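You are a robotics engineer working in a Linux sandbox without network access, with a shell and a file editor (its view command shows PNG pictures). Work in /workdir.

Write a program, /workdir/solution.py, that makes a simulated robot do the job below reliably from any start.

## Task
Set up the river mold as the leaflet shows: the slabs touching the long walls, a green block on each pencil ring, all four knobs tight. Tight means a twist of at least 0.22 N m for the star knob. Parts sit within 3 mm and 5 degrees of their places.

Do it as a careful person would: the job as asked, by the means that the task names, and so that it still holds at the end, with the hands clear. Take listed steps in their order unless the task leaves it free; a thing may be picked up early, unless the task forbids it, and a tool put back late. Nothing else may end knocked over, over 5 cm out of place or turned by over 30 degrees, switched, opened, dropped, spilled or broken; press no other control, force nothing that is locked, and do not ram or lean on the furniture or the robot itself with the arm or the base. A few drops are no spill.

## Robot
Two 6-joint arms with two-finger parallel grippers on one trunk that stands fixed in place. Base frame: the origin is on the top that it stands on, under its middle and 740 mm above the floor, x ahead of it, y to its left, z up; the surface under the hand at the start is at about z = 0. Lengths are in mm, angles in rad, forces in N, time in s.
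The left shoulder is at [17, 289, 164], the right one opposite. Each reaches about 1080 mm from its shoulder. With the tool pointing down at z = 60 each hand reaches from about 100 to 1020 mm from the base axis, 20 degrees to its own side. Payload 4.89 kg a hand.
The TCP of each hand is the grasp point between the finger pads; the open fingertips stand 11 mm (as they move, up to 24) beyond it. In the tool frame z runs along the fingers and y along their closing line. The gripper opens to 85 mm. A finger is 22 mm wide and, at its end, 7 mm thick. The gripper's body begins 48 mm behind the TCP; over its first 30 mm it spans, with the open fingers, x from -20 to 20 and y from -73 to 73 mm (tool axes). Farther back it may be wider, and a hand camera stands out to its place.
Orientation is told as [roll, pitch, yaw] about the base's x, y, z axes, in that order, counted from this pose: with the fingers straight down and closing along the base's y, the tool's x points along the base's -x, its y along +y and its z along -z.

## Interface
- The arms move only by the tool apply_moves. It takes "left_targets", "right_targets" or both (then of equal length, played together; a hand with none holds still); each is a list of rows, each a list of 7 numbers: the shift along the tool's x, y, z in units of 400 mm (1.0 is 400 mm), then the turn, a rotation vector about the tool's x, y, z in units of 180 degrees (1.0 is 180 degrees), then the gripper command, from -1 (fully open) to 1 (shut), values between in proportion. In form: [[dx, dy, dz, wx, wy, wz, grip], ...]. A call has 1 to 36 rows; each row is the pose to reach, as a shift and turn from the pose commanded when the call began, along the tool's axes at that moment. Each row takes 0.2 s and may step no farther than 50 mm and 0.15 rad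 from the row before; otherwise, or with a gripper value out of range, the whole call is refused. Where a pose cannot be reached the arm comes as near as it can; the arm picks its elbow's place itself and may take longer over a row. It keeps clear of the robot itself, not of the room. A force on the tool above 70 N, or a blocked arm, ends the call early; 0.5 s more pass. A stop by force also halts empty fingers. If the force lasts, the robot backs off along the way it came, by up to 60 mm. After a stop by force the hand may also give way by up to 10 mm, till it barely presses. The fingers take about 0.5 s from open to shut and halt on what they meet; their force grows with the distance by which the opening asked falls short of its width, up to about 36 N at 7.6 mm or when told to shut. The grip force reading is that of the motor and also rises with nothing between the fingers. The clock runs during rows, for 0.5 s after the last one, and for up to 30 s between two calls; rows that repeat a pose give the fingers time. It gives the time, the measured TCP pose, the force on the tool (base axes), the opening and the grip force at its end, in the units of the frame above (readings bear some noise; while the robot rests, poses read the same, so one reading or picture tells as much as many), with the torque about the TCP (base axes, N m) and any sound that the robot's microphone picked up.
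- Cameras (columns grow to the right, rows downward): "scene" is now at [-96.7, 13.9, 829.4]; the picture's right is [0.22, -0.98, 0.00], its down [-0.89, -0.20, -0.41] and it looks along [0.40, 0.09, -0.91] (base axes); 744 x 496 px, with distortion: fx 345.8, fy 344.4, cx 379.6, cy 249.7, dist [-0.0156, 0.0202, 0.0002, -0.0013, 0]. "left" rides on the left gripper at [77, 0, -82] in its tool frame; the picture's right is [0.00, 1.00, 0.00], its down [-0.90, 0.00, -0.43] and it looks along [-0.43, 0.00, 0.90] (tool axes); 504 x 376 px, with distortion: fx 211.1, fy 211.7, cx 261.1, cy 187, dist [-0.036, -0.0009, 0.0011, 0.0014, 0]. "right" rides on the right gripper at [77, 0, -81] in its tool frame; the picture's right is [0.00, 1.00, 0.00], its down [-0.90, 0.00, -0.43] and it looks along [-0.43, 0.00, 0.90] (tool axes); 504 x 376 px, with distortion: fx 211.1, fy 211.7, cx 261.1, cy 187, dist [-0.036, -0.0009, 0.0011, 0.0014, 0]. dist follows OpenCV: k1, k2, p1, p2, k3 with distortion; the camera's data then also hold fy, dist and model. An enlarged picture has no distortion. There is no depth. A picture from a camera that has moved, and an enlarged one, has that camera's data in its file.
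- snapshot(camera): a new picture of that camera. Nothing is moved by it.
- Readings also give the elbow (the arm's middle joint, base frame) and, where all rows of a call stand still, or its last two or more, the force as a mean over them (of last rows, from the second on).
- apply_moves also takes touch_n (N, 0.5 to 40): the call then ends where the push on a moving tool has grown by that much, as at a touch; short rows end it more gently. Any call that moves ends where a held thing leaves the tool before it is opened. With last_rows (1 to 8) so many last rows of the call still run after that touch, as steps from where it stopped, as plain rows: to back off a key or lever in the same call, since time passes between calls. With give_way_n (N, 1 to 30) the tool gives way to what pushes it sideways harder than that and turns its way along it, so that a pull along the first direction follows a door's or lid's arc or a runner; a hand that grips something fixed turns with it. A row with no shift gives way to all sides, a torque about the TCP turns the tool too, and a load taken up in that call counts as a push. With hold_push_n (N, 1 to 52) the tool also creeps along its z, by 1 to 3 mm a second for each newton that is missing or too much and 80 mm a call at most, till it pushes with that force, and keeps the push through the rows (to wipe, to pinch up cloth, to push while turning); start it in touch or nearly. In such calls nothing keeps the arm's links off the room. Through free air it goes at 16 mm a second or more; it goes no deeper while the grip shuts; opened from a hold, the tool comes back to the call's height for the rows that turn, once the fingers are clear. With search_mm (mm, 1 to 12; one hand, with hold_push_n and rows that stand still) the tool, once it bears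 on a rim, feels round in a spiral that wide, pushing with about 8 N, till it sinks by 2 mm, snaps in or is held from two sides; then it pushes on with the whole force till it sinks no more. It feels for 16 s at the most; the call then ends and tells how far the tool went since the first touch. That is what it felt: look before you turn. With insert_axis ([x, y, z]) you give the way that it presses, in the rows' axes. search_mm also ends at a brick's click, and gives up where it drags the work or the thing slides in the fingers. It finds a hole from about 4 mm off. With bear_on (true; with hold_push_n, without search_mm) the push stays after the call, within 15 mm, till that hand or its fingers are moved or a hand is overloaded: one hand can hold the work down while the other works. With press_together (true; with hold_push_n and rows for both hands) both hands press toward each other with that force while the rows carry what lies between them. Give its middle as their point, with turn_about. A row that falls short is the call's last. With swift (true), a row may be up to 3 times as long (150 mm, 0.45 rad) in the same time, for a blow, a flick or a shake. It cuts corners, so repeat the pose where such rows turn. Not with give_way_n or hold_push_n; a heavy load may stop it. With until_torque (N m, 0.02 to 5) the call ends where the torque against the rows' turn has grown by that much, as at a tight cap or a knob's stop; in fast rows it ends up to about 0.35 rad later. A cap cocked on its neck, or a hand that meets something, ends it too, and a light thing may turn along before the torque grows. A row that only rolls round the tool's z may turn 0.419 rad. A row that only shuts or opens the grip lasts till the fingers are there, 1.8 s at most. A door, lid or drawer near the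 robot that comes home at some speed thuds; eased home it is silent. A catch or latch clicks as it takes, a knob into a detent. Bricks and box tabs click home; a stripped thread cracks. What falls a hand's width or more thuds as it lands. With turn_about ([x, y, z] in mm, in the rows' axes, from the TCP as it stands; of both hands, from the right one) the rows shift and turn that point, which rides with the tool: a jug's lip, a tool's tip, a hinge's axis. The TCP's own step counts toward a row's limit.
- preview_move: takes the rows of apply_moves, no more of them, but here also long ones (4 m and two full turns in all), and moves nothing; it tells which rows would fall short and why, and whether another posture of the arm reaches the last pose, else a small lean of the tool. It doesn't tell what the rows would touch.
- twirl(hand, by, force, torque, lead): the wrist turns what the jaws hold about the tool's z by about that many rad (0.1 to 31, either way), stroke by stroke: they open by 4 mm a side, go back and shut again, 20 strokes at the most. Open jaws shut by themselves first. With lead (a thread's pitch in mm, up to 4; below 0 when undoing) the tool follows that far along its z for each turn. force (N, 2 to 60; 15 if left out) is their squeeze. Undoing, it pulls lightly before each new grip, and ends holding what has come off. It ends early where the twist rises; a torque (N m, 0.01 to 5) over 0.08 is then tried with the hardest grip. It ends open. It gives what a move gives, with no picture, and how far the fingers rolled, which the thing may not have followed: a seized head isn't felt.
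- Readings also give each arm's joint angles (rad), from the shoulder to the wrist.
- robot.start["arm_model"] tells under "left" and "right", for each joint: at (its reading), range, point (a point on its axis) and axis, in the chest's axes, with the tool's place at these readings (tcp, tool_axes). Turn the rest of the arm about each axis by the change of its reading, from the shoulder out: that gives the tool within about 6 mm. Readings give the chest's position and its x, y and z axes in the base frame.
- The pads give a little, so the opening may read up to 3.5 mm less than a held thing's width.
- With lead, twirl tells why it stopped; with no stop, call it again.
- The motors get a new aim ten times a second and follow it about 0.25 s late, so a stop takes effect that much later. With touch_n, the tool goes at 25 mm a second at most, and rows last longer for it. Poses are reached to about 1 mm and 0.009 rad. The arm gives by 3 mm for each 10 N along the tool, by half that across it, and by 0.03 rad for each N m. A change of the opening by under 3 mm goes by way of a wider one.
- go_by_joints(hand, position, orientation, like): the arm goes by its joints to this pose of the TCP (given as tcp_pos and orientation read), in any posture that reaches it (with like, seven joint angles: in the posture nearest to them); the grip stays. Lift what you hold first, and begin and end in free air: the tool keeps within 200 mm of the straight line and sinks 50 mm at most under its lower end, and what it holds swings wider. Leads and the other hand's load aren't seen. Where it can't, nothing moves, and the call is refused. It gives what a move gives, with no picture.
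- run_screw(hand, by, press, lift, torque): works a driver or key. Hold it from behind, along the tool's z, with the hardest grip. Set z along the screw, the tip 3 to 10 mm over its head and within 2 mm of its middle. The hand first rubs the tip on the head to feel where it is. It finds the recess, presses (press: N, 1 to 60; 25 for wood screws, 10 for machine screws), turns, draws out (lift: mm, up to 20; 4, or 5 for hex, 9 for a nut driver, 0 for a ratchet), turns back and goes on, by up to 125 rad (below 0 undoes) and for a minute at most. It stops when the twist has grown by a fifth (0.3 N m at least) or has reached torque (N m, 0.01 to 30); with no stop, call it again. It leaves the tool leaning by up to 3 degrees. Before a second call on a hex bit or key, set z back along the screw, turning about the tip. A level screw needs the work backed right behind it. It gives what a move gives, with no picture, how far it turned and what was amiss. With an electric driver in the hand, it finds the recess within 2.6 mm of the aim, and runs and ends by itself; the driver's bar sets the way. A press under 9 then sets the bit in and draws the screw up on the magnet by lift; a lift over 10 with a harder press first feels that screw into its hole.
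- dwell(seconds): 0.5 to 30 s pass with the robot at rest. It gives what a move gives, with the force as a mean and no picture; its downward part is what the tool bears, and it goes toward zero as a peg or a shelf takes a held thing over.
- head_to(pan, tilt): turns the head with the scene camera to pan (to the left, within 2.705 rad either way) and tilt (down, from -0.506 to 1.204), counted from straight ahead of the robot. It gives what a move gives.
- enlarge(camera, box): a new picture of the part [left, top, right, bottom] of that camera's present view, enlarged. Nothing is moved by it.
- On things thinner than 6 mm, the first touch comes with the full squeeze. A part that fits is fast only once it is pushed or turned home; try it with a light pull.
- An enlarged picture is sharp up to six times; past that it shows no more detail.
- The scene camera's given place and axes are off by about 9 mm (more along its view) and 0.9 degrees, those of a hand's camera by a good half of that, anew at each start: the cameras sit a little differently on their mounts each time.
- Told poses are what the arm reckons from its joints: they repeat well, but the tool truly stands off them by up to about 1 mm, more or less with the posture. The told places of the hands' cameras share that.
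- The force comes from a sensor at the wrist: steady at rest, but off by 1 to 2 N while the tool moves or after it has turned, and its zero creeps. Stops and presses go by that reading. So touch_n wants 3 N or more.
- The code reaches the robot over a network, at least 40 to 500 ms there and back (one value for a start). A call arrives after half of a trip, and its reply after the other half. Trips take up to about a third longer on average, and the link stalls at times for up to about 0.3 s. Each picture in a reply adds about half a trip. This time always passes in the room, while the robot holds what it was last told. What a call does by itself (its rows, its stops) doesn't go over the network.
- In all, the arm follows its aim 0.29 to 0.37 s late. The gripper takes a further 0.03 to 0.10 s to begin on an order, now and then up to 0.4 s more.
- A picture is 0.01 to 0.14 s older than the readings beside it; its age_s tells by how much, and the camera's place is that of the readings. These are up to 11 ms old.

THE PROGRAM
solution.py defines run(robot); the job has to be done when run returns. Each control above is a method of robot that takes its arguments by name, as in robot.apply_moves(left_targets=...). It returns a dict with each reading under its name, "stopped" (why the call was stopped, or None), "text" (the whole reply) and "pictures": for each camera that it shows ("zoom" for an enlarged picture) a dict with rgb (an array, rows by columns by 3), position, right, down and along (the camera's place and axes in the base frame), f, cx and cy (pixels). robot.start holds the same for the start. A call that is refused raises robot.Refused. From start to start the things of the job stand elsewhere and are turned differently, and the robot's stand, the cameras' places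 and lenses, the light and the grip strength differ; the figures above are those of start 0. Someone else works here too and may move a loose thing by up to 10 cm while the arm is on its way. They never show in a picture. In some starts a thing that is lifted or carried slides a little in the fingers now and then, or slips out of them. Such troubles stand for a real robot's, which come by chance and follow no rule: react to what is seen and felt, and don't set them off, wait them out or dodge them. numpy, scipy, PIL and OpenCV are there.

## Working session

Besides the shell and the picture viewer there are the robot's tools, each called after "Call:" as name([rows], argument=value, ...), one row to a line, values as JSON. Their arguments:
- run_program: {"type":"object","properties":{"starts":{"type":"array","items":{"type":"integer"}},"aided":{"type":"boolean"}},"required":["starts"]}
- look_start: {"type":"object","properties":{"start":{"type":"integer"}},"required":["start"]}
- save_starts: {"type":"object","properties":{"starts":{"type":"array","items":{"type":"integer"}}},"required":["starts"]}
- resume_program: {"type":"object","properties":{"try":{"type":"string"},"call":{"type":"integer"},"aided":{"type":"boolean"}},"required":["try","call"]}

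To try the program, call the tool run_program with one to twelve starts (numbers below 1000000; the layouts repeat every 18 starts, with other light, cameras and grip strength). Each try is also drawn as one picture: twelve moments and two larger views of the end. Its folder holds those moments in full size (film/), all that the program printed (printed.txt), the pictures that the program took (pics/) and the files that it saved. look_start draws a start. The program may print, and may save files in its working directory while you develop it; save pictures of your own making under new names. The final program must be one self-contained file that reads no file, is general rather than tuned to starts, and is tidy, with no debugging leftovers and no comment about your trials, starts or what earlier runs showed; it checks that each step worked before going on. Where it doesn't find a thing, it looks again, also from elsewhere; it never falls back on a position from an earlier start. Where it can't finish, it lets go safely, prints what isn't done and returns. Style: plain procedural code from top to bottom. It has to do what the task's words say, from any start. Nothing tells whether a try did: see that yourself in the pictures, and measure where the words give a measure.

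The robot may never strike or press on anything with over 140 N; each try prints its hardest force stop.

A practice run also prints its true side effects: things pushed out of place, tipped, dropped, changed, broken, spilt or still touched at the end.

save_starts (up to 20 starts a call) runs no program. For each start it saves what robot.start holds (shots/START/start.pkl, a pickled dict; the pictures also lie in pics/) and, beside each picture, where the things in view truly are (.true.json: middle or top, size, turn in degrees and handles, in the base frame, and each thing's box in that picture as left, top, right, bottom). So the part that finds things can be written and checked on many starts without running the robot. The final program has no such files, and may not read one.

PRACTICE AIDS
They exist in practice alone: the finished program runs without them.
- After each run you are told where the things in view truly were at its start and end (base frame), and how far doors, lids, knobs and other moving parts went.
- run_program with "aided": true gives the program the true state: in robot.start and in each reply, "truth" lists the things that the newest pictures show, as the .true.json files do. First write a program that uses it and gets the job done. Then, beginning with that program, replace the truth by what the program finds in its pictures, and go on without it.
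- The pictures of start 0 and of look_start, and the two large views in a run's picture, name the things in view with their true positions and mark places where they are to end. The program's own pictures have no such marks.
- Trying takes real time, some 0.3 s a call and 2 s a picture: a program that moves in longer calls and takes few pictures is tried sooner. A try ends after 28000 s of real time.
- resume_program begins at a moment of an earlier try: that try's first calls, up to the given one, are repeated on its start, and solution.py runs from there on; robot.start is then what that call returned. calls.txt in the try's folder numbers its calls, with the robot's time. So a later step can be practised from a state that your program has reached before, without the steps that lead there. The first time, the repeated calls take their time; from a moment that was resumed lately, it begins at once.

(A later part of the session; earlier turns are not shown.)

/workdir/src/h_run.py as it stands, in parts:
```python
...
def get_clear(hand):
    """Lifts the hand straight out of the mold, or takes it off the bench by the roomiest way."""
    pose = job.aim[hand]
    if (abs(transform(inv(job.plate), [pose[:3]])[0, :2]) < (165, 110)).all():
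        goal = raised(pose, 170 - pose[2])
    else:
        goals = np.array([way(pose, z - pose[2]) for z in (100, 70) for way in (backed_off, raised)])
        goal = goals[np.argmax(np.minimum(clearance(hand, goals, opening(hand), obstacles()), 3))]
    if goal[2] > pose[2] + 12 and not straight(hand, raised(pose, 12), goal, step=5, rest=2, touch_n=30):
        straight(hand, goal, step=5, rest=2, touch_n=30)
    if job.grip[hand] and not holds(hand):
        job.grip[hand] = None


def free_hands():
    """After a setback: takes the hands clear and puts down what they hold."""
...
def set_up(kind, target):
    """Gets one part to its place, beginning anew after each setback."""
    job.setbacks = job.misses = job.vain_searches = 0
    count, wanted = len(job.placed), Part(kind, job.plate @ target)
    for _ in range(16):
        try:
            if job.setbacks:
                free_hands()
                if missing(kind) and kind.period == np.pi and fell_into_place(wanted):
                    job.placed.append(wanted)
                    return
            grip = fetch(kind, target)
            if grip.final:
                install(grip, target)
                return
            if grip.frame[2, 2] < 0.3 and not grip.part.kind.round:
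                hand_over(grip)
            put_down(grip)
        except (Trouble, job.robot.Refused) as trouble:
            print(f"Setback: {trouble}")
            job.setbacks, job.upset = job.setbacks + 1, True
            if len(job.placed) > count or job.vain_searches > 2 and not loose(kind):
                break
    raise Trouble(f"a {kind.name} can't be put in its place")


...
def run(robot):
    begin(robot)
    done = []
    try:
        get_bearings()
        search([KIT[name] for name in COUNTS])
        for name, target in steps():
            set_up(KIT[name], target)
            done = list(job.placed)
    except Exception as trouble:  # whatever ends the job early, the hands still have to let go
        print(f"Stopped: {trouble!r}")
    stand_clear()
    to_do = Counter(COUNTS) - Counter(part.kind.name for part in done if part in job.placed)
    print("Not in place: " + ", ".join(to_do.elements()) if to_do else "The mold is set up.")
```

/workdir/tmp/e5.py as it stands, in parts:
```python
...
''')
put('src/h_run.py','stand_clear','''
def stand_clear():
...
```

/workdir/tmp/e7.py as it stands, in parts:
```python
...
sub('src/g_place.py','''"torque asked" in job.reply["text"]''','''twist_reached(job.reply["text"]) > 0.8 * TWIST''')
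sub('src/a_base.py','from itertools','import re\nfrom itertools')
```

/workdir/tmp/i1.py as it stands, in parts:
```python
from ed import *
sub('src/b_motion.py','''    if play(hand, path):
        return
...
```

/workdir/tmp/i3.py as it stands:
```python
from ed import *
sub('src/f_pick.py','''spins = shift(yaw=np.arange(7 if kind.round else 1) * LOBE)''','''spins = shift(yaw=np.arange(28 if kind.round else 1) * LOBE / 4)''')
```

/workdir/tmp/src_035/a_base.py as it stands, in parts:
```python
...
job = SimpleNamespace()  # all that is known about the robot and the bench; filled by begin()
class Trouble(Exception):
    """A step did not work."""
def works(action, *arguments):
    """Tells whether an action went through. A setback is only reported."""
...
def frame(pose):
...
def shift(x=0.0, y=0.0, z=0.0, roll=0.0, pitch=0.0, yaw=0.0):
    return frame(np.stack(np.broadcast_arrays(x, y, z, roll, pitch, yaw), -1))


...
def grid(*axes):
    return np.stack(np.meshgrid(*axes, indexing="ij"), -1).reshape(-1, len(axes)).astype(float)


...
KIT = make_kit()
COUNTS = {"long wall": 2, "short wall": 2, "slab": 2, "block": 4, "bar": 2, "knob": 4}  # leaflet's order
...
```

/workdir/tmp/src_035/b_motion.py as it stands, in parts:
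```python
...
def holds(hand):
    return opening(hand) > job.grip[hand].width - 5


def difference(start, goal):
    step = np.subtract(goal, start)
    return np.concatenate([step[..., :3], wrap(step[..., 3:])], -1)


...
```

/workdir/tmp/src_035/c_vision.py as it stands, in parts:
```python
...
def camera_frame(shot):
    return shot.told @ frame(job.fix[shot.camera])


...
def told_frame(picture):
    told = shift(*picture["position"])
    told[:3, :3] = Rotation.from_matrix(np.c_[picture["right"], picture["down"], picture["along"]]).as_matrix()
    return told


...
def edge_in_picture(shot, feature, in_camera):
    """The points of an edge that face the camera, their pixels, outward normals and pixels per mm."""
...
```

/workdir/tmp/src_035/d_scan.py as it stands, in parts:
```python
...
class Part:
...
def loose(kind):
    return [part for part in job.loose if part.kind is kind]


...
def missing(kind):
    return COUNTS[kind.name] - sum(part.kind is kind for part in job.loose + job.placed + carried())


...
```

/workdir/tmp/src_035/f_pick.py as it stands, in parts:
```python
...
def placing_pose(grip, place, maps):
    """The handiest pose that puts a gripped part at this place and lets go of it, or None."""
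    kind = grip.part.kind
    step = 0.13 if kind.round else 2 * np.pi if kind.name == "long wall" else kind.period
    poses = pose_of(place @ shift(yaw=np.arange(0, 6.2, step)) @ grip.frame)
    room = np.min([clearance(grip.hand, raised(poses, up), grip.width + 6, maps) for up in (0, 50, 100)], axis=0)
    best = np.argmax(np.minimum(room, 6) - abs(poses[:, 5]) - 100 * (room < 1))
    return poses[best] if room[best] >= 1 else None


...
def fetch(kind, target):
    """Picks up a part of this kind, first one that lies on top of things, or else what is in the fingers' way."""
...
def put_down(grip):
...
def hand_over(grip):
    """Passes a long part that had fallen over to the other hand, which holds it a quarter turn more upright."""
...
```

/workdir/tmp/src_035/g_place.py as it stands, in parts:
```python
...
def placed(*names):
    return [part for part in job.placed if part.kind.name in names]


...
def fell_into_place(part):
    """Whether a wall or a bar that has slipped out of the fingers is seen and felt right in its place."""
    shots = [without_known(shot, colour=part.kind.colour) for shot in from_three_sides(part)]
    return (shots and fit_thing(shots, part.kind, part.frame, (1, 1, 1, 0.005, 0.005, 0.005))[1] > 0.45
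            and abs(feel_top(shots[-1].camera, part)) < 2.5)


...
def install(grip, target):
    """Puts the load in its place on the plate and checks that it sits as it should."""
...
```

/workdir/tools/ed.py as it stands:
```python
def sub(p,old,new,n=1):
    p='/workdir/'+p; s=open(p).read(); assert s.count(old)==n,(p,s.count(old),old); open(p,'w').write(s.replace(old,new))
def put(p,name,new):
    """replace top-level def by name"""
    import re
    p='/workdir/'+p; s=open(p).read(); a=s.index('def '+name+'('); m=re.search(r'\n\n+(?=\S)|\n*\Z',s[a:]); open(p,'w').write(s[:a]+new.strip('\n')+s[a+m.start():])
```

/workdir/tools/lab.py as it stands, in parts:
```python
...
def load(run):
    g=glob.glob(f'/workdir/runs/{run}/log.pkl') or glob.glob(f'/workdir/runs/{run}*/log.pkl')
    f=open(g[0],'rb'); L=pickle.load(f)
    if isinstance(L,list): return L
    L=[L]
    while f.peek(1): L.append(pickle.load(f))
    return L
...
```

Call:
run_program(starts=[200,201,202,203,204,205,206,207,208,209,210,211])

```text
start 200: the program ran to its end; ended at 243 s after 124 calls; force stops 0; side effects: none; picture: runs/035_start200/film.png
truly, at the start (base frame, mm): walnut slab middle [159.0, 273.0, 10.0], turned 17.0 degrees; long wall middle [425.0, 615.0, 22.0], turned 172.0 degrees; short wall middle [386.0, -98.0, 22.0], turned 79.0 degrees; clamp bar middle [552.0, -253.0, 7.0], turned -76.0 degrees; walnut slab middle [362.0, 393.0, 10.0], turned -1.0 degrees; long wall middle [514.0, 469.0, 22.0], turned 4.0 degrees; short wall middle [345.0, -186.0, 22.0], turned -103.0 degrees; clamp bar middle [348.0, -332.0, 7.0], turned -87.0 degrees; hold-down block middle [195.0, -25.0, 12.0], turned 63.0 degrees; hold-down block middle [231.0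, 32.0, 12.0], turned 47.0 degrees; hold-down block middle [226.0, 93.0, 12.0], turned -164.0 degrees; hold-down block middle [492.0, -377.0, 12.0], turned -171.0 degrees; star knob middle [181.0, -94.0, 10.0], turned -148.0 degrees; star knob middle [398.0, -437.0, 10.0], turned 106.0 degrees; star knob middle [305.0, -262.0, 10.0], turned -56.0 degrees; star knob middle [151.0, -224.0, 10.0], turned -119.0 degrees
truly, at the end (base frame, mm): walnut slab middle [159.0, 273.0, 10.0], turned 17.0 degrees; long wall middle [283.0, 91.0, 40.0], turned 90.0 degrees; short wall middle [369.0, -45.0, 40.0], turned 90.0 degrees; clamp bar middle [552.0, -253.0, 7.0], turned -76.0 degrees; walnut slab middle [432.0, 445.0, 10.0], turned -10.0 degrees; long wall middle [454.0, 90.0, 40.0], turned -90.0 degrees; short wall middle [369.0, 226.0, 40.0], turned -90.0 degrees; clamp bar middle [348.0, -332.0, 7.0], turned -87.0 degrees; hold-down block middle [195.0, -25.0, 12.0], turned 63.0 degrees; hold-down block middle [231.0, 32.0, 12.0], turned 47.0 degrees; hold-down block middle [226.0, 93.0, 12.0], turned -164.0 degrees; hold-down block middle [492.0, -377.0, 12.0], turned -171.0 degrees; star knob middle [181.0, -94.0, 10.0], turned -148.0 degrees; star knob middle [398.0, -437.0, 10.0], turned 106.0 degrees; star knob middle [305.0, -262.0, 10.0], turned -56.0 degrees; star knob middle [151.0, -224.0, 10.0], turned -119.0 degrees
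Setback: the left hand stopped on its way: stopped in row 7 (left hand): the held thing left the tool; the commanded pose is now the measured one
Stopped: IndexError('index -1 is out of bounds for axis 0 with size 0')
Not in place: slab, slab, block, block, block, block, bar, bar, knob, knob, knob, knob

start 201: the program ran to its end; ended at 1422 s after 435 calls; force stops 0; side effects: none; picture: runs/035_start201/film.png
truly, at the start (base frame, mm): walnut slab middle [373.0, 310.0, 10.0], turned 0.0 degrees; long wall middle [457.0, 506.0, 22.0], turned 9.0 degrees; short wall middle [436.0, -133.0, 22.0], turned -86.0 degrees; clamp bar middle [471.0, -272.0, 7.0], turned -87.0 degrees; walnut slab middle [327.0, 404.0, 10.0], turned -172.0 degrees; long wall middle [381.0, 580.0, 22.0], turned -2.0 degrees; short wall middle [461.0, -203.0, 22.0], turned -104.0 degrees; clamp bar middle [178.0, -315.0, 7.0], turned 84.0 degrees; hold-down block middle [248.0, -413.0, 12.0], turned 163.0 degrees; hold-down block middle [499.0, 38.0, 12.0], turned -69.0 degrees; hold-down block middle [113.0, -142.0, 12.0], turned -19.0 degrees; hold-down block middle [222.0, -118.0, 12.0], turned -67.0 degrees; star knob middle [401.0, -407.0, 10.0], turned 149.0 degrees; star knob middle [328.0, -222.0, 10.0], turned -169.0 degrees; star knob middle [578.0, -338.0, 10.0], turned 78.0 degrees; star knob middle [165.0, -56.0, 10.0], turned 44.0 degrees
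truly, at the end (base frame, mm): walnut slab middle [412.0, 92.0, 28.0], turned -90.0 degrees; long wall middle [282.0, 90.0, 40.0], turned 90.0 degrees; short wall middle [369.0, 227.0, 40.0], turned -90.0 degrees; clamp bar middle [369.0, 160.0, 69.0], turned -90.0 degrees; walnut slab middle [324.0, 89.0, 28.0], turned 90.0 degrees; long wall middle [454.0, 90.0, 40.0], turned -90.0 degrees; short wall middle [369.0, -46.0, 40.0], turned -90.0 degrees; clamp bar middle [369.0, 21.0, 69.0], turned 90.0 degrees; hold-down block middle [422.0, 22.0, 50.0], turned 14.0 degrees; hold-down block middle [315.0, 19.0, 50.0], turned -57.0 degrees; star knob middle [453.0, 20.0, 85.0], turned 93.0 degrees; star knob middle [283.0, 160.0, 85.0], turned 163.0 degrees; star knob middle [283.0, 20.0, 85.0], turned 38.0 degrees; star knob middle [453.0, 160.0, 85.0], turned 5.0 degrees; address label middle [306.0, 832.0, 75.0], turned -90.0 degrees; label feeder middle [349.0, 832.0, 38.0], turned -90.0 degrees
Setback: the short wall didn't come up with the hand
The mold is set up.

start 202: the program ran to its end; ended at 1451 s after 401 calls; force stops 0; side effects: none; picture: runs/035_start202/film.png
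truly, at the start (base frame, mm): walnut slab middle [293.0, 304.0, 10.0], turned 5.0 degrees; long wall middle [403.0, 476.0, 22.0], turned -5.0 degrees; short wall middle [466.0, -409.0, 22.0], turned 81.0 degrees; clamp bar middle [486.0, -275.0, 7.0], turned -87.0 degrees; walnut slab middle [373.0, 400.0, 10.0], turned 0.0 degrees; long wall middle [431.0, 585.0, 22.0], turned -20.0 degrees; short wall middle [448.0, -175.0, 22.0], turned -90.0 degrees; clamp bar middle [468.0, -328.0, 7.0], turned -91.0 degrees; hold-down block middle [285.0, -165.0, 12.0], turned -169.0 degrees; hold-down block middle [610.0, -201.0, 12.0], turned 177.0 degrees; hold-down block middle [140.0, 97.0, 12.0], turned -147.0 degrees; hold-down block middle [170.0, 45.0, 12.0], turned 3.0 degrees; star knob middle [423.0, -131.0, 10.0], turned 173.0 degrees; star knob middle [100.0, -169.0, 10.0], turned -78.0 degrees; leaflet middle [615.0, 82.0, 133.0], turned -96.0 degrees
truly, at the end (base frame, mm): walnut slab middle [324.0, 89.0, 28.0], turned 90.0 degrees; long wall middle [454.0, 90.0, 40.0], turned -90.0 degrees; short wall middle [368.0, -46.0, 40.0], turned 90.0 degrees; clamp bar middle [368.0, 160.0, 69.0], turned -90.0 degrees; walnut slab middle [412.0, 92.0, 28.0], turned -90.0 degrees; long wall middle [282.0, 90.0, 40.0], turned 90.0 degrees; short wall middle [368.0, 227.0, 40.0], turned -90.0 degrees; clamp bar middle [368.0, 21.0, 69.0], turned -90.0 degrees; hold-down block middle [315.0, 19.0, 50.0], turned -158.0 degrees; hold-down block middle [422.0, 161.0, 50.0], turned 98.0 degrees; hold-down block middle [422.0, 22.0, 50.0], turned 15.0 degrees; star knob middle [283.0, 160.0, 85.0], turned 142.0 degrees; star knob middle [453.0, 20.0, 85.0], turned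 6.0 degrees; star knob middle [283.0, 20.0, 85.0], turned -146.0 degrees; star knob middle [453.0, 160.0, 85.0], turned -108.0 degrees; address label middle [306.0, 832.0, 75.0], turned -90.0 degrees
Setback: the long wall slipped out of the fingers
The mold is set up.

start 203: the program ran to its end; ended at 1303 s after 385 calls; force stops 0; side effects: none; picture: runs/035_start203/film.png
truly, at the start (base frame, mm): walnut slab middle [283.0, 315.0, 10.0], turned 0.0 degrees; long wall middle [526.0, 485.0, 22.0], turned 4.0 degrees; short wall middle [402.0, -111.0, 22.0], turned -82.0 degrees; clamp bar middle [574.0, -256.0, 7.0], turned -86.0 degrees; walnut slab middle [354.0, 409.0, 10.0], turned 1.0 degrees; long wall middle [412.0, 574.0, 22.0], turned -170.0 degrees; short wall middle [410.0, -161.0, 22.0], turned -85.0 degrees; clamp bar middle [453.0, -327.0, 7.0], turned -90.0 degrees; hold-down block middle [498.0, 81.0, 12.0], turned -128.0 degrees; hold-down block middle [356.0, -209.0, 12.0], turned 170.0 degrees; hold-down block middle [415.0, -247.0, 12.0], turned 84.0 degrees; hold-down block middle [198.0, 104.0, 12.0], turned -125.0 degrees; star knob middle [231.0, -246.0, 10.0], turned 133.0 degrees; star knob middle [334.0, -438.0, 10.0], turned -64.0 degrees; star knob middle [420.0, -417.0, 10.0], turned -131.0 degrees; star knob middle [221.0, -314.0, 10.0], turned -134.0 degrees
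truly, at the end (base frame, mm): walnut slab middle [412.0, 92.0, 28.0], turned -90.0 degrees; long wall middle [454.0, 90.0, 40.0], turned -90.0 degrees; short wall middle [368.0, -46.0, 40.0], turned -90.0 degrees; clamp bar middle [368.0, 21.0, 69.0], turned -90.0 degrees; walnut slab middle [324.0, 89.0, 28.0], turned 90.0 degrees; long wall middle [282.0, 90.0, 40.0], turned 90.0 degrees; short wall middle [369.0, 227.0, 40.0], turned -90.0 degrees; clamp bar middle [367.0, 160.0, 69.0], turned -90.0 degrees; hold-down block middle [422.0, 163.0, 50.0], turned -123.0 degrees; hold-down block middle [315.0, 19.0, 50.0], turned 179.0 degrees; hold-down block middle [314.0, 159.0, 50.0], turned 90.0 degrees; hold-down block middle [422.0, 23.0, 50.0], turned -125.0 degrees; star knob middle [283.0, 160.0, 85.0], turned 111.0 degrees; star knob middle [453.0, 20.0, 85.0], turned -116.0 degrees; star knob middle [453.0, 160.0, 85.0], turned 158.0 degrees; star knob middle [283.0, 20.0, 85.0], turned 145.0 degrees
The mold is set up.

start 204: the program ran to its end; ended at 1504 s after 394 calls; force stops 0; side effects: none; picture: runs/035_start204/film.png
truly, at the start (base frame, mm): walnut slab middle [373.0, 310.0, 10.0], turned 0.0 degrees; long wall middle [455.0, 471.0, 22.0], turned 5.0 degrees; short wall middle [473.0, -98.0, 22.0], turned -85.0 degrees; clamp bar middle [462.0, -269.0, 7.0], turned -90.0 degrees; walnut slab middle [373.0, 400.0, 10.0], turned 0.0 degrees; long wall middle [357.0, 590.0, 22.0], turned -172.0 degrees; short wall middle [534.0, -193.0, 22.0], turned 117.0 degrees; clamp bar middle [584.0, -381.0, 7.0], turned 80.0 degrees; hold-down block middle [314.0, -155.0, 12.0], turned 92.0 degrees; hold-down block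 middle [111.0, 11.0, 12.0], turned -81.0 degrees; hold-down block middle [286.0, -259.0, 12.0], turned 4.0 degrees; hold-down block middle [184.0, 137.0, 12.0], turned -163.0 degrees; star knob middle [227.0, -156.0, 10.0], turned -151.0 degrees; star knob middle [268.0, -391.0, 10.0], turned 127.0 degrees; star knob middle [382.0, -199.0, 10.0], turned -15.0 degrees; leaflet middle [647.0, 149.0, 133.0], turned -90.0 degrees
truly, at the end (base frame, mm): walnut slab middle [324.0, 89.0, 28.0], turned 90.0 degrees; long wall middle [454.0, 90.0, 40.0], turned -90.0 degrees; short wall middle [369.0, -46.0, 40.0], turned -90.0 degrees; clamp bar middle [369.0, 160.0, 69.0], turned -90.0 degrees; walnut slab middle [412.0, 91.0, 28.0], turned -90.0 degrees; long wall middle [282.0, 90.0, 40.0], turned 90.0 degrees; short wall middle [369.0, 226.0, 40.0], turned 90.0 degrees; clamp bar middle [368.0, 20.0, 69.0], turned 90.0 degrees; hold-down block middle [314.0, 159.0, 50.0], turned 99.0 degrees; hold-down block middle [422.0, 162.0, 50.0], turned -79.0 degrees; hold-down block middle [315.0, 19.0, 50.0], turned 7.0 degrees; hold-down block middle [422.0, 22.0, 50.0], turned -138.0 degrees; star knob middle [453.0, 160.0, 85.0], turned 106.0 degrees; star knob middle [283.0, 20.0, 85.0], turned 80.0 degrees; star knob middle [453.0, 20.0, 85.0], turned 6.0 degrees; star knob middle [283.0, 160.0, 85.0], turned -40.0 degrees
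Setback: the knob isn't where it was
The mold is set up.

start 205: the program ran to its end; ended at 1286 s after 405 calls; force stops 0; side effects: none; picture: runs/035_start205/film.png
truly, at the start (base frame, mm): walnut slab middle [398.0, 311.0, 10.0], turned -1.0 degrees; long wall middle [303.0, 497.0, 22.0], turned 9.0 degrees; short wall middle [166.0, -87.0, 22.0], turned -3.0 degrees; clamp bar middle [490.0, -267.0, 7.0], turned -82.0 degrees; walnut slab middle [383.0, 405.0, 10.0], turned 0.0 degrees; long wall middle [416.0, 604.0, 22.0], turned -167.0 degrees; short wall middle [641.0, -154.0, 22.0], turned 65.0 degrees; clamp bar middle [469.0, -333.0, 7.0], turned -88.0 degrees; hold-down block middle [281.0, -151.0, 12.0], turned -109.0 degrees; hold-down block middle [331.0, -271.0, 12.0], turned -144.0 degrees; hold-down block middle [215.0, -186.0, 12.0], turned -5.0 degrees; hold-down block middle [195.0, 102.0, 12.0], turned -100.0 degrees; star knob middle [61.0, -292.0, 10.0], turned -154.0 degrees; star knob middle [68.0, -178.0, 10.0], turned -88.0 degrees; star knob middle [441.0, -137.0, 10.0], turned -126.0 degrees; star knob middle [242.0, -391.0, 10.0], turned 145.0 degrees
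truly, at the end (base frame, mm): walnut slab middle [324.0, 89.0, 28.0], turned 90.0 degrees; long wall middle [454.0, 90.0, 40.0], turned -90.0 degrees; short wall middle [369.0, -46.0, 40.0], turned 90.0 degrees; clamp bar middle [368.0, 21.0, 69.0], turned -90.0 degrees; walnut slab middle [412.0, 92.0, 28.0], turned -90.0 degrees; long wall middle [282.0, 90.0, 40.0], turned 90.0 degrees; short wall middle [368.0, 227.0, 40.0], turned 90.0 degrees; clamp bar middle [368.0, 160.0, 69.0], turned -90.0 degrees; hold-down block middle [314.0, 19.0, 50.0], turned -101.0 degrees; hold-down block middle [314.0, 158.0, 50.0], turned -140.0 degrees; hold-down block middle [422.0, 161.0, 50.0], turned 2.0 degrees; hold-down block middle [421.0, 22.0, 50.0], turned -88.0 degrees; star knob middle [453.0, 20.0, 85.0], turned 67.0 degrees; star knob middle [453.0, 160.0, 85.0], turned -143.0 degrees; star knob middle [283.0, 160.0, 85.0], turned -154.0 degrees; star knob middle [283.0, 20.0, 85.0], turned 82.0 degrees
The mold is set up.

start 206: the program ran to its end; ended at 1495 s after 442 calls; force stops 0; side effects: none; picture: runs/035_start206/film.png
truly, at the start (base frame, mm): walnut slab middle [242.0, 306.0, 10.0], turned 4.0 degrees; long wall middle [339.0, 578.0, 22.0], turned -8.0 degrees; short wall middle [454.0, -130.0, 22.0], turned -93.0 degrees; clamp bar middle [494.0, -279.0, 7.0], turned -84.0 degrees; walnut slab middle [304.0, 412.0, 10.0], turned 1.0 degrees; long wall middle [311.0, 486.0, 22.0], turned -175.0 degrees; short wall middle [445.0, -191.0, 22.0], turned 71.0 degrees; clamp bar middle [469.0, -380.0, 7.0], turned -114.0 degrees; hold-down block middle [228.0, -257.0, 12.0], turned 132.0 degrees; hold-down block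 middle [227.0, -153.0, 12.0], turned 155.0 degrees; star knob middle [198.0, 78.0, 10.0], turned 177.0 degrees; star knob middle [209.0, -80.0, 10.0], turned -19.0 degrees; star knob middle [129.0, -177.0, 10.0], turned 107.0 degrees; star knob middle [316.0, -252.0, 10.0], turned -132.0 degrees; leaflet middle [608.0, 120.0, 133.0], turned -93.0 degrees
truly, at the end (base frame, mm): walnut slab middle [324.0, 89.0, 28.0], turned 90.0 degrees; long wall middle [282.0, 90.0, 40.0], turned 90.0 degrees; short wall middle [368.0, 227.0, 40.0], turned -90.0 degrees; clamp bar middle [368.0, 161.0, 69.0], turned -90.0 degrees; walnut slab middle [412.0, 91.0, 28.0], turned -90.0 degrees; long wall middle [454.0, 90.0, 40.0], turned -90.0 degrees; short wall middle [368.0, -46.0, 40.0], turned 90.0 degrees; clamp bar middle [367.0, 20.0, 69.0], turned -90.0 degrees; hold-down block middle [314.0, 19.0, 50.0], turned 139.0 degrees; hold-down block middle [421.0, 161.0, 50.0], turned -69.0 degrees; hold-down block middle [313.0, 159.0, 50.0], turned 165.0 degrees; hold-down block middle [421.0, 20.0, 50.0], turned 68.0 degrees; star knob middle [283.0, 20.0, 85.0], turned 136.0 degrees; star knob middle [453.0, 160.0, 85.0], turned -45.0 degrees; star knob middle [453.0, 20.0, 85.0], turned 76.0 degrees; star knob middle [283.0, 160.0, 85.0], turned -136.0 degrees
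Setback: the block isn't where it was
Setback: the knob isn't where it was
The mold is set up.

start 207: the program ran to its end; ended at 1436 s after 404 calls; force stops 0; side effects: none; picture: runs/035_start207/film.png
truly, at the start (base frame, mm): walnut slab middle [366.0, 307.0, 10.0], turned 1.0 degrees; long wall middle [374.0, 502.0, 22.0], turned -8.0 degrees; short wall middle [411.0, -149.0, 22.0], turned 86.0 degrees; clamp bar middle [498.0, -269.0, 7.0], turned -87.0 degrees; walnut slab middle [340.0, 419.0, 10.0], turned 2.0 degrees; long wall middle [267.0, 620.0, 22.0], turned -8.0 degrees; short wall middle [368.0, -430.0, 22.0], turned 162.0 degrees; clamp bar middle [453.0, -327.0, 7.0], turned -90.0 degrees; hold-down block middle [197.0, 13.0, 12.0], turned -36.0 degrees; hold-down block middle [309.0, -312.0, 12.0], turned -4.0 degrees; hold-down block middle [240.0, -206.0, 12.0], turned -26.0 degrees; hold-down block middle [53.0, -278.0, 12.0], turned -58.0 degrees; star knob middle [369.0, -208.0, 10.0], turned 151.0 degrees; star knob middle [479.0, -458.0, 10.0], turned -164.0 degrees; star knob middle [304.0, -210.0, 10.0], turned 162.0 degrees; star knob middle [533.0, -145.0, 10.0], turned 56.0 degrees
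truly, at the end (base frame, mm): walnut slab middle [412.0, 92.0, 28.0], turned -90.0 degrees; long wall middle [282.0, 90.0, 40.0], turned 90.0 degrees; short wall middle [368.0, 227.0, 40.0], turned 90.0 degrees; clamp bar middle [368.0, 20.0, 69.0], turned -90.0 degrees; walnut slab middle [324.0, 89.0, 28.0], turned 90.0 degrees; long wall middle [454.0, 90.0, 40.0], turned -90.0 degrees; short wall middle [369.0, -46.0, 40.0], turned 90.0 degrees; clamp bar middle [368.0, 160.0, 69.0], turned -90.0 degrees; hold-down block middle [421.0, 21.0, 50.0], turned -9.0 degrees; hold-down block middle [316.0, 19.0, 50.0], turned -17.0 degrees; star knob middle [283.0, 20.0, 85.0], turned 104.0 degrees; star knob middle [453.0, 20.0, 85.0], turned 107.0 degrees; star knob middle [283.0, 160.0, 85.0], turned 144.0 degrees; star knob middle [453.0, 160.0, 85.0], turned 40.0 degrees; address label middle [306.0, 832.0, 75.0], turned -90.0 degrees; label feeder middle [349.0, 832.0, 38.0], turned -90.0 degrees
Setback: the long wall slipped out of the fingers
The mold is set up.

start 208: the program ran to its end; ended at 1312 s after 388 calls; force stops 0; side effects: none; picture: runs/035_start208/film.png
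truly, at the start (base frame, mm): walnut slab middle [358.0, 307.0, 10.0], turned 0.0 degrees; long wall middle [483.0, 477.0, 22.0], turned 2.0 degrees; short wall middle [161.0, 77.0, 22.0], turned 13.0 degrees; clamp bar middle [454.0, -275.0, 7.0], turned 91.0 degrees; walnut slab middle [350.0, 396.0, 10.0], turned -5.0 degrees; short wall middle [520.0, -172.0, 22.0], turned -113.0 degrees; clamp bar middle [538.0, -386.0, 7.0], turned -125.0 degrees; hold-down block middle [536.0, -91.0, 12.0], turned 109.0 degrees; hold-down block middle [310.0, -381.0, 12.0], turned 94.0 degrees; hold-down block middle [244.0, -319.0, 12.0], turned -85.0 degrees; star knob middle [47.0, -220.0, 10.0], turned 41.0 degrees; star knob middle [185.0, -87.0, 10.0], turned -74.0 degrees; star knob middle [390.0, -140.0, 10.0], turned -178.0 degrees; star knob middle [266.0, -202.0, 10.0], turned -152.0 degrees; leaflet middle [633.0, 165.0, 133.0], turned -95.0 degrees
truly, at the end (base frame, mm): walnut slab middle [412.0, 92.0, 28.0], turned -90.0 degrees; long wall middle [454.0, 91.0, 40.0], turned -90.0 degrees; short wall middle [369.0, -46.0, 40.0], turned 90.0 degrees; clamp bar middle [369.0, 161.0, 69.0], turned 90.0 degrees; walnut slab middle [324.0, 89.0, 28.0], turned 90.0 degrees; long wall middle [282.0, 90.0, 40.0], turned 90.0 degrees; short wall middle [369.0, 227.0, 40.0], turned -90.0 degrees; clamp bar middle [367.0, 20.0, 69.0], turned -90.0 degrees; hold-down block middle [421.0, 22.0, 50.0], turned -150.0 degrees; hold-down block middle [315.0, 19.0, 50.0], turned -113.0 degrees; star knob middle [453.0, 20.0, 85.0], turned 163.0 degrees; star knob middle [283.0, 20.0, 85.0], turned -126.0 degrees; star knob middle [453.0, 160.0, 85.0], turned 159.0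 degrees; star knob middle [283.0, 160.0, 85.0], turned -165.0 degrees; address label middle [306.0, 832.0, 75.0], turned -90.0 degrees; label feeder middle [349.0, 832.0, 38.0], turned -90.0 degrees
The mold is set up.

start 209: the program ran to its end; ended at 1414 s after 390 calls; force stops 0; side effects: none; picture: runs/035_start209/film.png
truly, at the start (base frame, mm): walnut slab middle [353.0, 314.0, 10.0], turned 3.0 degrees; long wall middle [375.0, 474.0, 22.0], turned 0.0 degrees; short wall middle [430.0, -110.0, 22.0], turned -93.0 degrees; clamp bar middle [385.0, -256.0, 7.0], turned -86.0 degrees; walnut slab middle [395.0, 410.0, 10.0], turned 0.0 degrees; long wall middle [419.0, 565.0, 22.0], turned 15.0 degrees; short wall middle [400.0, -196.0, 22.0], turned -90.0 degrees; clamp bar middle [450.0, -395.0, 7.0], turned 132.0 degrees; hold-down block middle [239.0, -287.0, 12.0], turned 34.0 degrees; hold-down block middle [151.0, 1.0, 12.0], turned 6.0 degrees; hold-down block middle [103.0, -219.0, 12.0], turned 37.0 degrees; hold-down block middle [420.0, -154.0, 12.0], turned 171.0 degrees; star knob middle [276.0, -131.0, 10.0], turned -77.0 degrees; star knob middle [89.0, -32.0, 10.0], turned 38.0 degrees; star knob middle [309.0, -347.0, 10.0], turned 103.0 degrees; leaflet middle [632.0, 113.0, 133.0], turned -92.0 degrees
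truly, at the end (base frame, mm): walnut slab middle [324.0, 89.0, 28.0], turned 90.0 degrees; long wall middle [454.0, 90.0, 40.0], turned -90.0 degrees; short wall middle [369.0, 227.0, 40.0], turned -90.0 degrees; clamp bar middle [369.0, 160.0, 69.0], turned -90.0 degrees; walnut slab middle [412.0, 92.0, 28.0], turned -90.0 degrees; long wall middle [282.0, 90.0, 40.0], turned 90.0 degrees; short wall middle [368.0, -46.0, 40.0], turned -90.0 degrees; clamp bar middle [368.0, 20.0, 69.0], turned 90.0 degrees; hold-down block middle [421.0, 22.0, 50.0], turned 0.0 degrees; hold-down block middle [315.0, 19.0, 50.0], turned 46.0 degrees; hold-down block middle [314.0, 159.0, 50.0], turned 173.0 degrees; star knob middle [453.0, 160.0, 85.0], turned -108.0 degrees; star knob middle [283.0, 20.0, 85.0], turned 36.0 degrees; star knob middle [283.0, 160.0, 85.0], turned 98.0 degrees; star knob middle [453.0, 20.0, 85.0], turned 1.0 degrees; address label middle [306.0, 832.0, 75.0], turned -90.0 degrees
The mold is set up.

start 210: the program ran to its end; ended at 1422 s after 449 calls; force stops 0; side effects: none; picture: runs/035_start210/film.png
truly, at the start (base frame, mm): walnut slab middle [237.0, 313.0, 10.0], turned 177.0 degrees; long wall middle [429.0, 497.0, 22.0], turned 0.0 degrees; short wall middle [430.0, -142.0, 22.0], turned -69.0 degrees; clamp bar middle [417.0, -275.0, 7.0], turned -97.0 degrees; walnut slab middle [347.0, 410.0, 10.0], turned 4.0 degrees; long wall middle [358.0, 573.0, 22.0], turned 173.0 degrees; short wall middle [525.0, -216.0, 22.0], turned -83.0 degrees; clamp bar middle [485.0, -405.0, 7.0], turned 108.0 degrees; hold-down block middle [160.0, 48.0, 12.0], turned -47.0 degrees; hold-down block middle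 [171.0, -253.0, 12.0], turned 135.0 degrees; hold-down block middle [314.0, -142.0, 12.0], turned -69.0 degrees; hold-down block middle [261.0, -308.0, 12.0], turned -175.0 degrees; star knob middle [250.0, -431.0, 10.0], turned 53.0 degrees; star knob middle [45.0, -133.0, 10.0], turned -174.0 degrees; star knob middle [152.0, -160.0, 10.0], turned -143.0 degrees; star knob middle [21.0, -224.0, 10.0], turned -37.0 degrees
truly, at the end (base frame, mm): walnut slab middle [324.0, 89.0, 28.0], turned 90.0 degrees; long wall middle [454.0, 90.0, 40.0], turned -90.0 degrees; short wall middle [369.0, -46.0, 40.0], turned -90.0 degrees; clamp bar middle [368.0, 161.0, 69.0], turned -90.0 degrees; walnut slab middle [412.0, 92.0, 28.0], turned -90.0 degrees; long wall middle [282.0, 90.0, 40.0], turned 90.0 degrees; short wall middle [369.0, 227.0, 40.0], turned -90.0 degrees; clamp bar middle [368.0, 20.0, 69.0], turned 90.0 degrees; hold-down block middle [314.0, 19.0, 50.0], turned -23.0 degrees; hold-down block middle [315.0, 159.0, 50.0], turned -61.0 degrees; hold-down block middle [421.0, 22.0, 50.0], turned -176.0 degrees; star knob middle [453.0, 160.0, 85.0], turned -14.0 degrees; star knob middle [283.0, 20.0, 85.0], turned 103.0 degrees; star knob middle [283.0, 160.0, 85.0], turned -164.0 degrees; star knob middle [453.0, 20.0, 85.0], turned -118.0 degrees; leaflet middle [647.0, 208.0, 133.0], turned -91.0 degrees
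Setback: the slab has slid in the fingers
The mold is set up.

start 211: the program ran to its end; ended at 1373 s after 405 calls; force stops 0; side effects: none; picture: runs/035_start211/film.png
truly, at the start (base frame, mm): walnut slab middle [346.0, 314.0, 10.0], turned 4.0 degrees; long wall middle [342.0, 480.0, 22.0], turned 2.0 degrees; short wall middle [473.0, -424.0, 22.0], turned -103.0 degrees; clamp bar middle [384.0, -273.0, 7.0], turned 76.0 degrees; walnut slab middle [422.0, 411.0, 10.0], turned 2.0 degrees; long wall middle [323.0, 601.0, 22.0], turned -6.0 degrees; short wall middle [427.0, -114.0, 22.0], turned 114.0 degrees; clamp bar middle [367.0, -356.0, 7.0], turned 94.0 degrees; hold-down block middle [142.0, -66.0, 12.0], turned -42.0 degrees; hold-down block middle [145.0, 2.0, 12.0], turned 51.0 degrees; hold-down block middle [474.0, -192.0, 12.0], turned 144.0 degrees; hold-down block middle [273.0, -183.0, 12.0], turned -77.0 degrees; star knob middle [96.0, -264.0, 10.0], turned -29.0 degrees; star knob middle [238.0, -111.0, 10.0], turned -66.0 degrees; star knob middle [175.0, -176.0, 10.0], turned 42.0 degrees; star knob middle [320.0, -430.0, 10.0], turned 7.0 degrees
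truly, at the end (base frame, mm): walnut slab middle [324.0, 89.0, 28.0], turned 90.0 degrees; long wall middle [454.0, 90.0, 40.0], turned -90.0 degrees; short wall middle [368.0, -46.0, 40.0], turned -90.0 degrees; clamp bar middle [368.0, 21.0, 69.0], turned 90.0 degrees; walnut slab middle [412.0, 92.0, 28.0], turned -90.0 degrees; long wall middle [282.0, 90.0, 40.0], turned 90.0 degrees; short wall middle [367.0, 227.0, 40.0], turned 90.0 degrees; clamp bar middle [368.0, 161.0, 69.0], turned 90.0 degrees; hold-down block middle [422.0, 22.0, 50.0], turned 0.0 degrees; hold-down block middle [315.0, 19.0, 50.0], turned 146.0 degrees; hold-down block middle [314.0, 159.0, 50.0], turned -78.0 degrees; star knob middle [453.0, 20.0, 85.0], turned -145.0 degrees; star knob middle [283.0, 160.0, 85.0], turned -99.0 degrees; star knob middle [453.0, 160.0, 85.0], turned 10.0 degrees; star knob middle [283.0, 20.0, 85.0], turned -102.0 degrees; address label middle [306.0, 832.0, 75.0], turned -90.0 degrees
Setback: the short wall doesn't go in
The mold is set up.
```

```bash
cd /workdir; tail -14 runs/035_start200/calls.txt | cut -c1-220; ls runs/035_start200/pics | tail -6; grep -n "\[-1\]" solution.py | cut -c1-150; for f in $(ls runs/035_start200/pics/*.json | tail -3); do echo $f; python3 -c "
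import json;d=json.load(open('$f'));print({k:d[k] for k in ('position','along')})"; done
```

```text
111 212.5 s snapshot
112 212.9 s snapshot
113 217.3 s apply_moves
114 217.4 s snapshot
115 221.5 s apply_moves
116 221.7 s snapshot
117 225.9 s apply_moves
118 226.0 s snapshot
119 233.4 s apply_moves
120 233.6 s snapshot
121 235.9 s apply_moves
122 236.1 s snapshot
123 240.3 s apply_moves
124 242.9 s apply_moves
143_left.json
143_left.png
145_left.json
145_left.png
147_left.json
147_left.png
94:    way = (np.arange(count) + 0.5) * ends[-1] / count
410:        job.aim[hand], job.stopped = now[-1].copy(), job.reply["stopped"]
451:        return tree[np.argmin(unlike([path[-1] for path in tree], pose))]
456:        via = path[-1] + difference(path[-1], wish) * chance.uniform(0, 0.6, 6) * chance.uniform(0.2, 1)
457:        if free([path[-1], via]):
460:            if free([via, other[-1]]):
463:                    last = next((i for i in range(len(rest) - 1, 0, -1) if free([corners[-1], rest[i]])), 0)
731:        some = np.searchsorted(weights, np.linspace(0, weights[-1], 48, endpoint=False))
979:                job.loose[-1].suspect = job.upset
980:                note(shot, job.loose[-1], place)
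1301:    costs = 20 * (rubs.max(0) - rubs[0]) + np.exp(-gaps[-1] / 25).mean(1) + norm(ways, axis=1) / 1000
1557:            and abs(feel_top(shots[-1].camera, part)) < 2.5)
runs/035_start200/pics/143_left.json
{'position': [349.5, 309.0, 254.5], 'along': [0.0701, 0.4265, -0.9018]}
runs/035_start200/pics/145_left.json
{'position': [280.0, 406.7, 251.7], 'along': [0.4236, -0.07, -0.9031]}
runs/035_start200/pics/147_left.json
{'position': [316.0, 409.9, 135.1], 'along': [0.4238, -0.0696, -0.9031]}
```

```bash
cd /workdir && ls runs/035_start202/pics/*.png | sed -n 15,50p | xargs -n1 basename | tr '\n' ' '; sed -n 40,90p runs/035_start202/calls.txt | tr '\n' ';'; cat tools/montage.py
```

```text
034_right.png 035_scene.png 037_left.png 038_scene.png 041_left.png 042_scene.png 044_left.png 046_scene.png 050_right.png 051_scene.png 055_left.png 057_left.png 061_left.png 065_left.png 067_left.png 075_right.png 079_right.png 082_right.png 089_left.png 091_left.png 095_left.png 099_left.png 101_left.png 108_right.png 111_right.png 114_right.png 118_right.png 120_right.png 126_right.png 129_right.png 131_right.png 133_right.png 136_right.png 139_right.png 143_right.png 145_right.png 40 87.3 s snapshot;41 87.8 s snapshot;42 91.9 s apply_moves;43 94.1 s apply_moves;44 94.3 s snapshot;45 96.9 s apply_moves;46 97.2 s snapshot;47 100.1 s apply_moves;48 101.8 s apply_moves;49 102.1 s snapshot;50 104.0 s apply_moves;51 108.6 s apply_moves;52 108.9 s snapshot;53 111.0 s apply_moves;54 111.3 s snapshot;55 112.4 s apply_moves;56 114.5 s apply_moves;57 118.7 s apply_moves;58 124.4 s apply_moves;59 126.9 s apply_moves;60 127.2 s snapshot;61 132.9 s apply_moves;62 138.3 s apply_moves;63 138.5 s snapshot;64 143.5 s apply_moves;65 143.7 s snapshot;66 146.2 s apply_moves;67 148.3 s apply_moves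;68 150.1 s apply_moves;69 154.2 s apply_moves;70 156.6 s apply_moves;71 156.8 s snapshot;72 159.4 s apply_moves;73 159.7 s snapshot;74 162.8 s apply_moves;75 164.6 s apply_moves;76 164.8 s snapshot;77 166.7 s apply_moves;78 172.0 s apply_moves;79 172.2 s snapshot;80 174.3 s apply_moves;81 174.6 s snapshot;82 179.7 s apply_moves;83 181.4 s apply_moves;84 183.8 s apply_moves;85 188.2 s apply_moves;86 190.8 s apply_moves;87 191.1 s snapshot;88 193.6 s apply_moves;89 193.8 s snapshot;90 196.8 s apply_moves;import sys
from PIL import Image, ImageDraw
def montage(out, files, cols, scale=1.0, labels=True):
    ims=[Image.open(f).convert('RGB') if isinstance(f,str) else Image.fromarray(f) for f in files]
    ims=[i.resize((int(i.width*scale),int(i.height*scale)),Image.LANCZOS) for i in ims]
    w=max(i.width for i in ims);h=max(i.height for i in ims)
    rows=(len(ims)+cols-1)//cols
    M=Image.new('RGB',(w*cols,h*rows))
    d=ImageDraw.Draw(M)
    for k,i in enumerate(ims):
        M.paste(i,(k%cols*w,k//cols*h))
        if labels and isinstance(files[k],str): d.text((k%cols*w+3,k//cols*h+3),files[k][-30:],fill=(255,255,0))
    M.save(out)
if __name__=='__main__':
    montage(sys.argv[1],sys.argv[4:],int(sys.argv[2]),float(sys.argv[3]))
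```

```bash
cd /workdir && P=runs/035_start202/pics && python3 tools/montage.py tmp/m1.png 3 0.9 $P/061_left.png $P/065_left.png $P/067_left.png $P/075_right.png $P/079_right.png $P/082_right.png
```

```text
(no output)
```

View /workdir/tmp/m1.png

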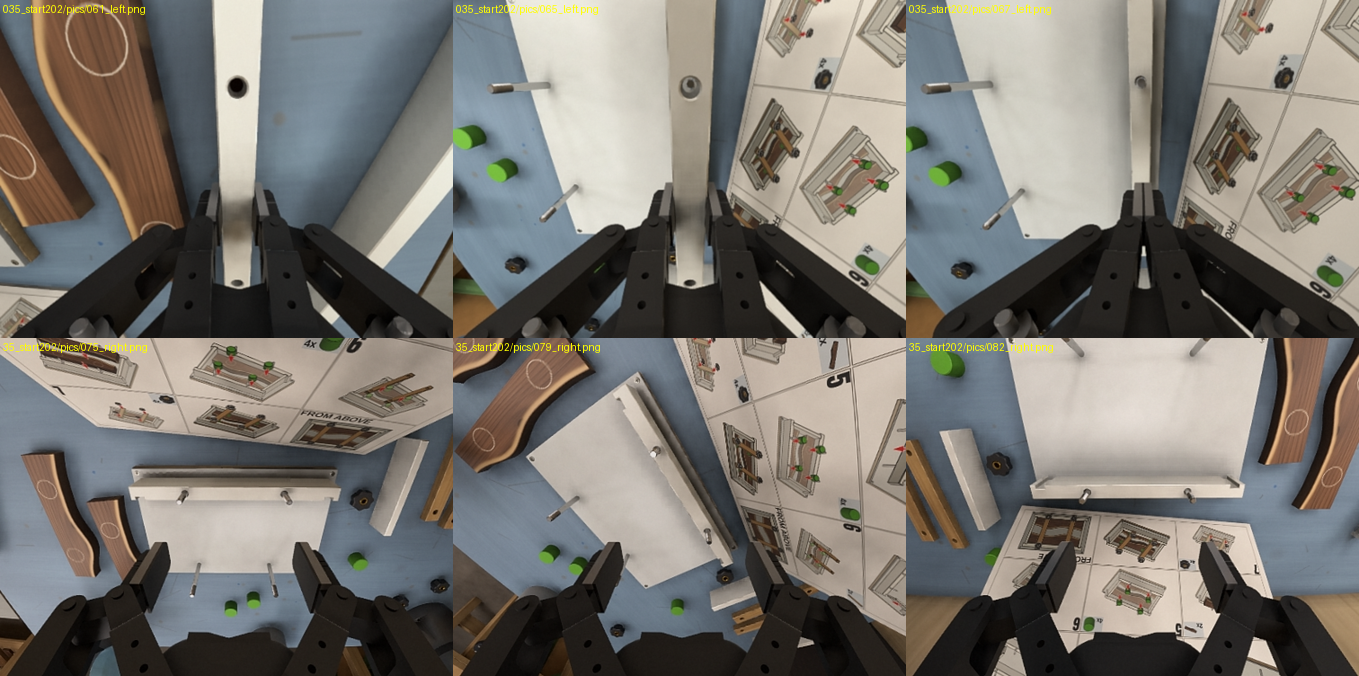

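```bash
cd /workdir && cat > tmp/e1.py <<'E'
from ed import *
sub('src/a_base.py','''    except (Trouble, job.robot.Refused) as trouble:
''','''    except (Trouble, job.robot.Refused, IndexError, ValueError) as trouble:  # the last two: a fit has broken down
''')
put('src/h_run.py','set_up','''
def attempt(kind, target):
    """Puts a part in its place, or else where it can be gripped better."""
    wanted = Part(kind, job.plate @ target)
    if job.setbacks:
        free_hands()
        if missing(kind) and kind.period == np.pi and fell_into_place(wanted):
            job.placed.append(wanted)
            return
    grip = fetch(kind, target)
    if grip.final:
        install(grip, target)
        return
    if grip.frame[2, 2] < 0.3 and not grip.part.kind.round:
        hand_over(grip)
    put_down(grip)


def set_up(kind, target):
    """Gets one part to its place, beginning anew after each setback."""
    job.setbacks = job.misses = job.vain_searches = 0
    count = len(job.placed)
    for _ in range(16):
        if not works(attempt, kind, target):
            job.setbacks, job.upset = job.setbacks + 1, True
            if len(job.placed) > count or job.vain_searches > 2 and not loose(kind):
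                break
        elif len(job.placed) > count:
            return
    raise Trouble(f"a {kind.name} can't be put in its place")
''')
sub('src/h_run.py','{trouble!r}','{trouble}')
sub('src/b_motion.py','''    if job.grip[hand] and not holds(hand):
        raise Trouble(f"the {job.grip[hand].part.kind.name} slipped out of the fingers")
''','''    check_load(hand)
''')
sub('src/b_motion.py','''def difference(''','''def check_load(hand):
    if job.grip[hand] and not holds(hand):
        raise Trouble(f"the {job.grip[hand].part.kind.name} slipped out of the fingers")


def difference(''')
sub('src/f_pick.py','''    kind = grip.part.kind
    edges, least =''','''    check_load(grip.hand)
    kind = grip.part.kind
    edges, least =''')
E
PYTHONPATH=tools python3 tmp/e1.py && ./build.sh && cat > tmp/a4.py <<'E'
from lab import *
import json
# can the outline of a hypothesis be empty for the camera of the last picture?
d=json.load(open('/workdir/runs/035_start200/pics/147_left.json'))
shot=SimpleNamespace(f=211.,centre=np.array([285,211.]),told=told_frame(d),camera='left')
for dz in (0,4,8,12):
  job.fix={'left':np.r_[0,0,dz,0,0,0]}; C=inv(camera_frame(shot)); out=Counter()
  for name in COUNTS:
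    kind=KIT[name]
    for z in (0,19,38,62):
        for i,lie in enumerate(kind.lies):
            for x,y,yaw in grid(np.arange(316,560,60),np.arange(350,471,60),[0,1.5,3]):
                if not len(edge_in_picture(shot,kind.edges[0],C@shift(x,y,z,yaw=yaw)@lie)[0]): out[name,z,i]+=1
  print(dz,out)
E
./py tmp/a4.py; P=runs/035_start200/pics; ls $P/*.png | tail -9 | xargs python3 tools/montage.py tmp/m1.png 3 0.7
```

```text
0 Counter()
4 Counter()
8 Counter()
12 Counter({('slab', 62, 1): 7})
```

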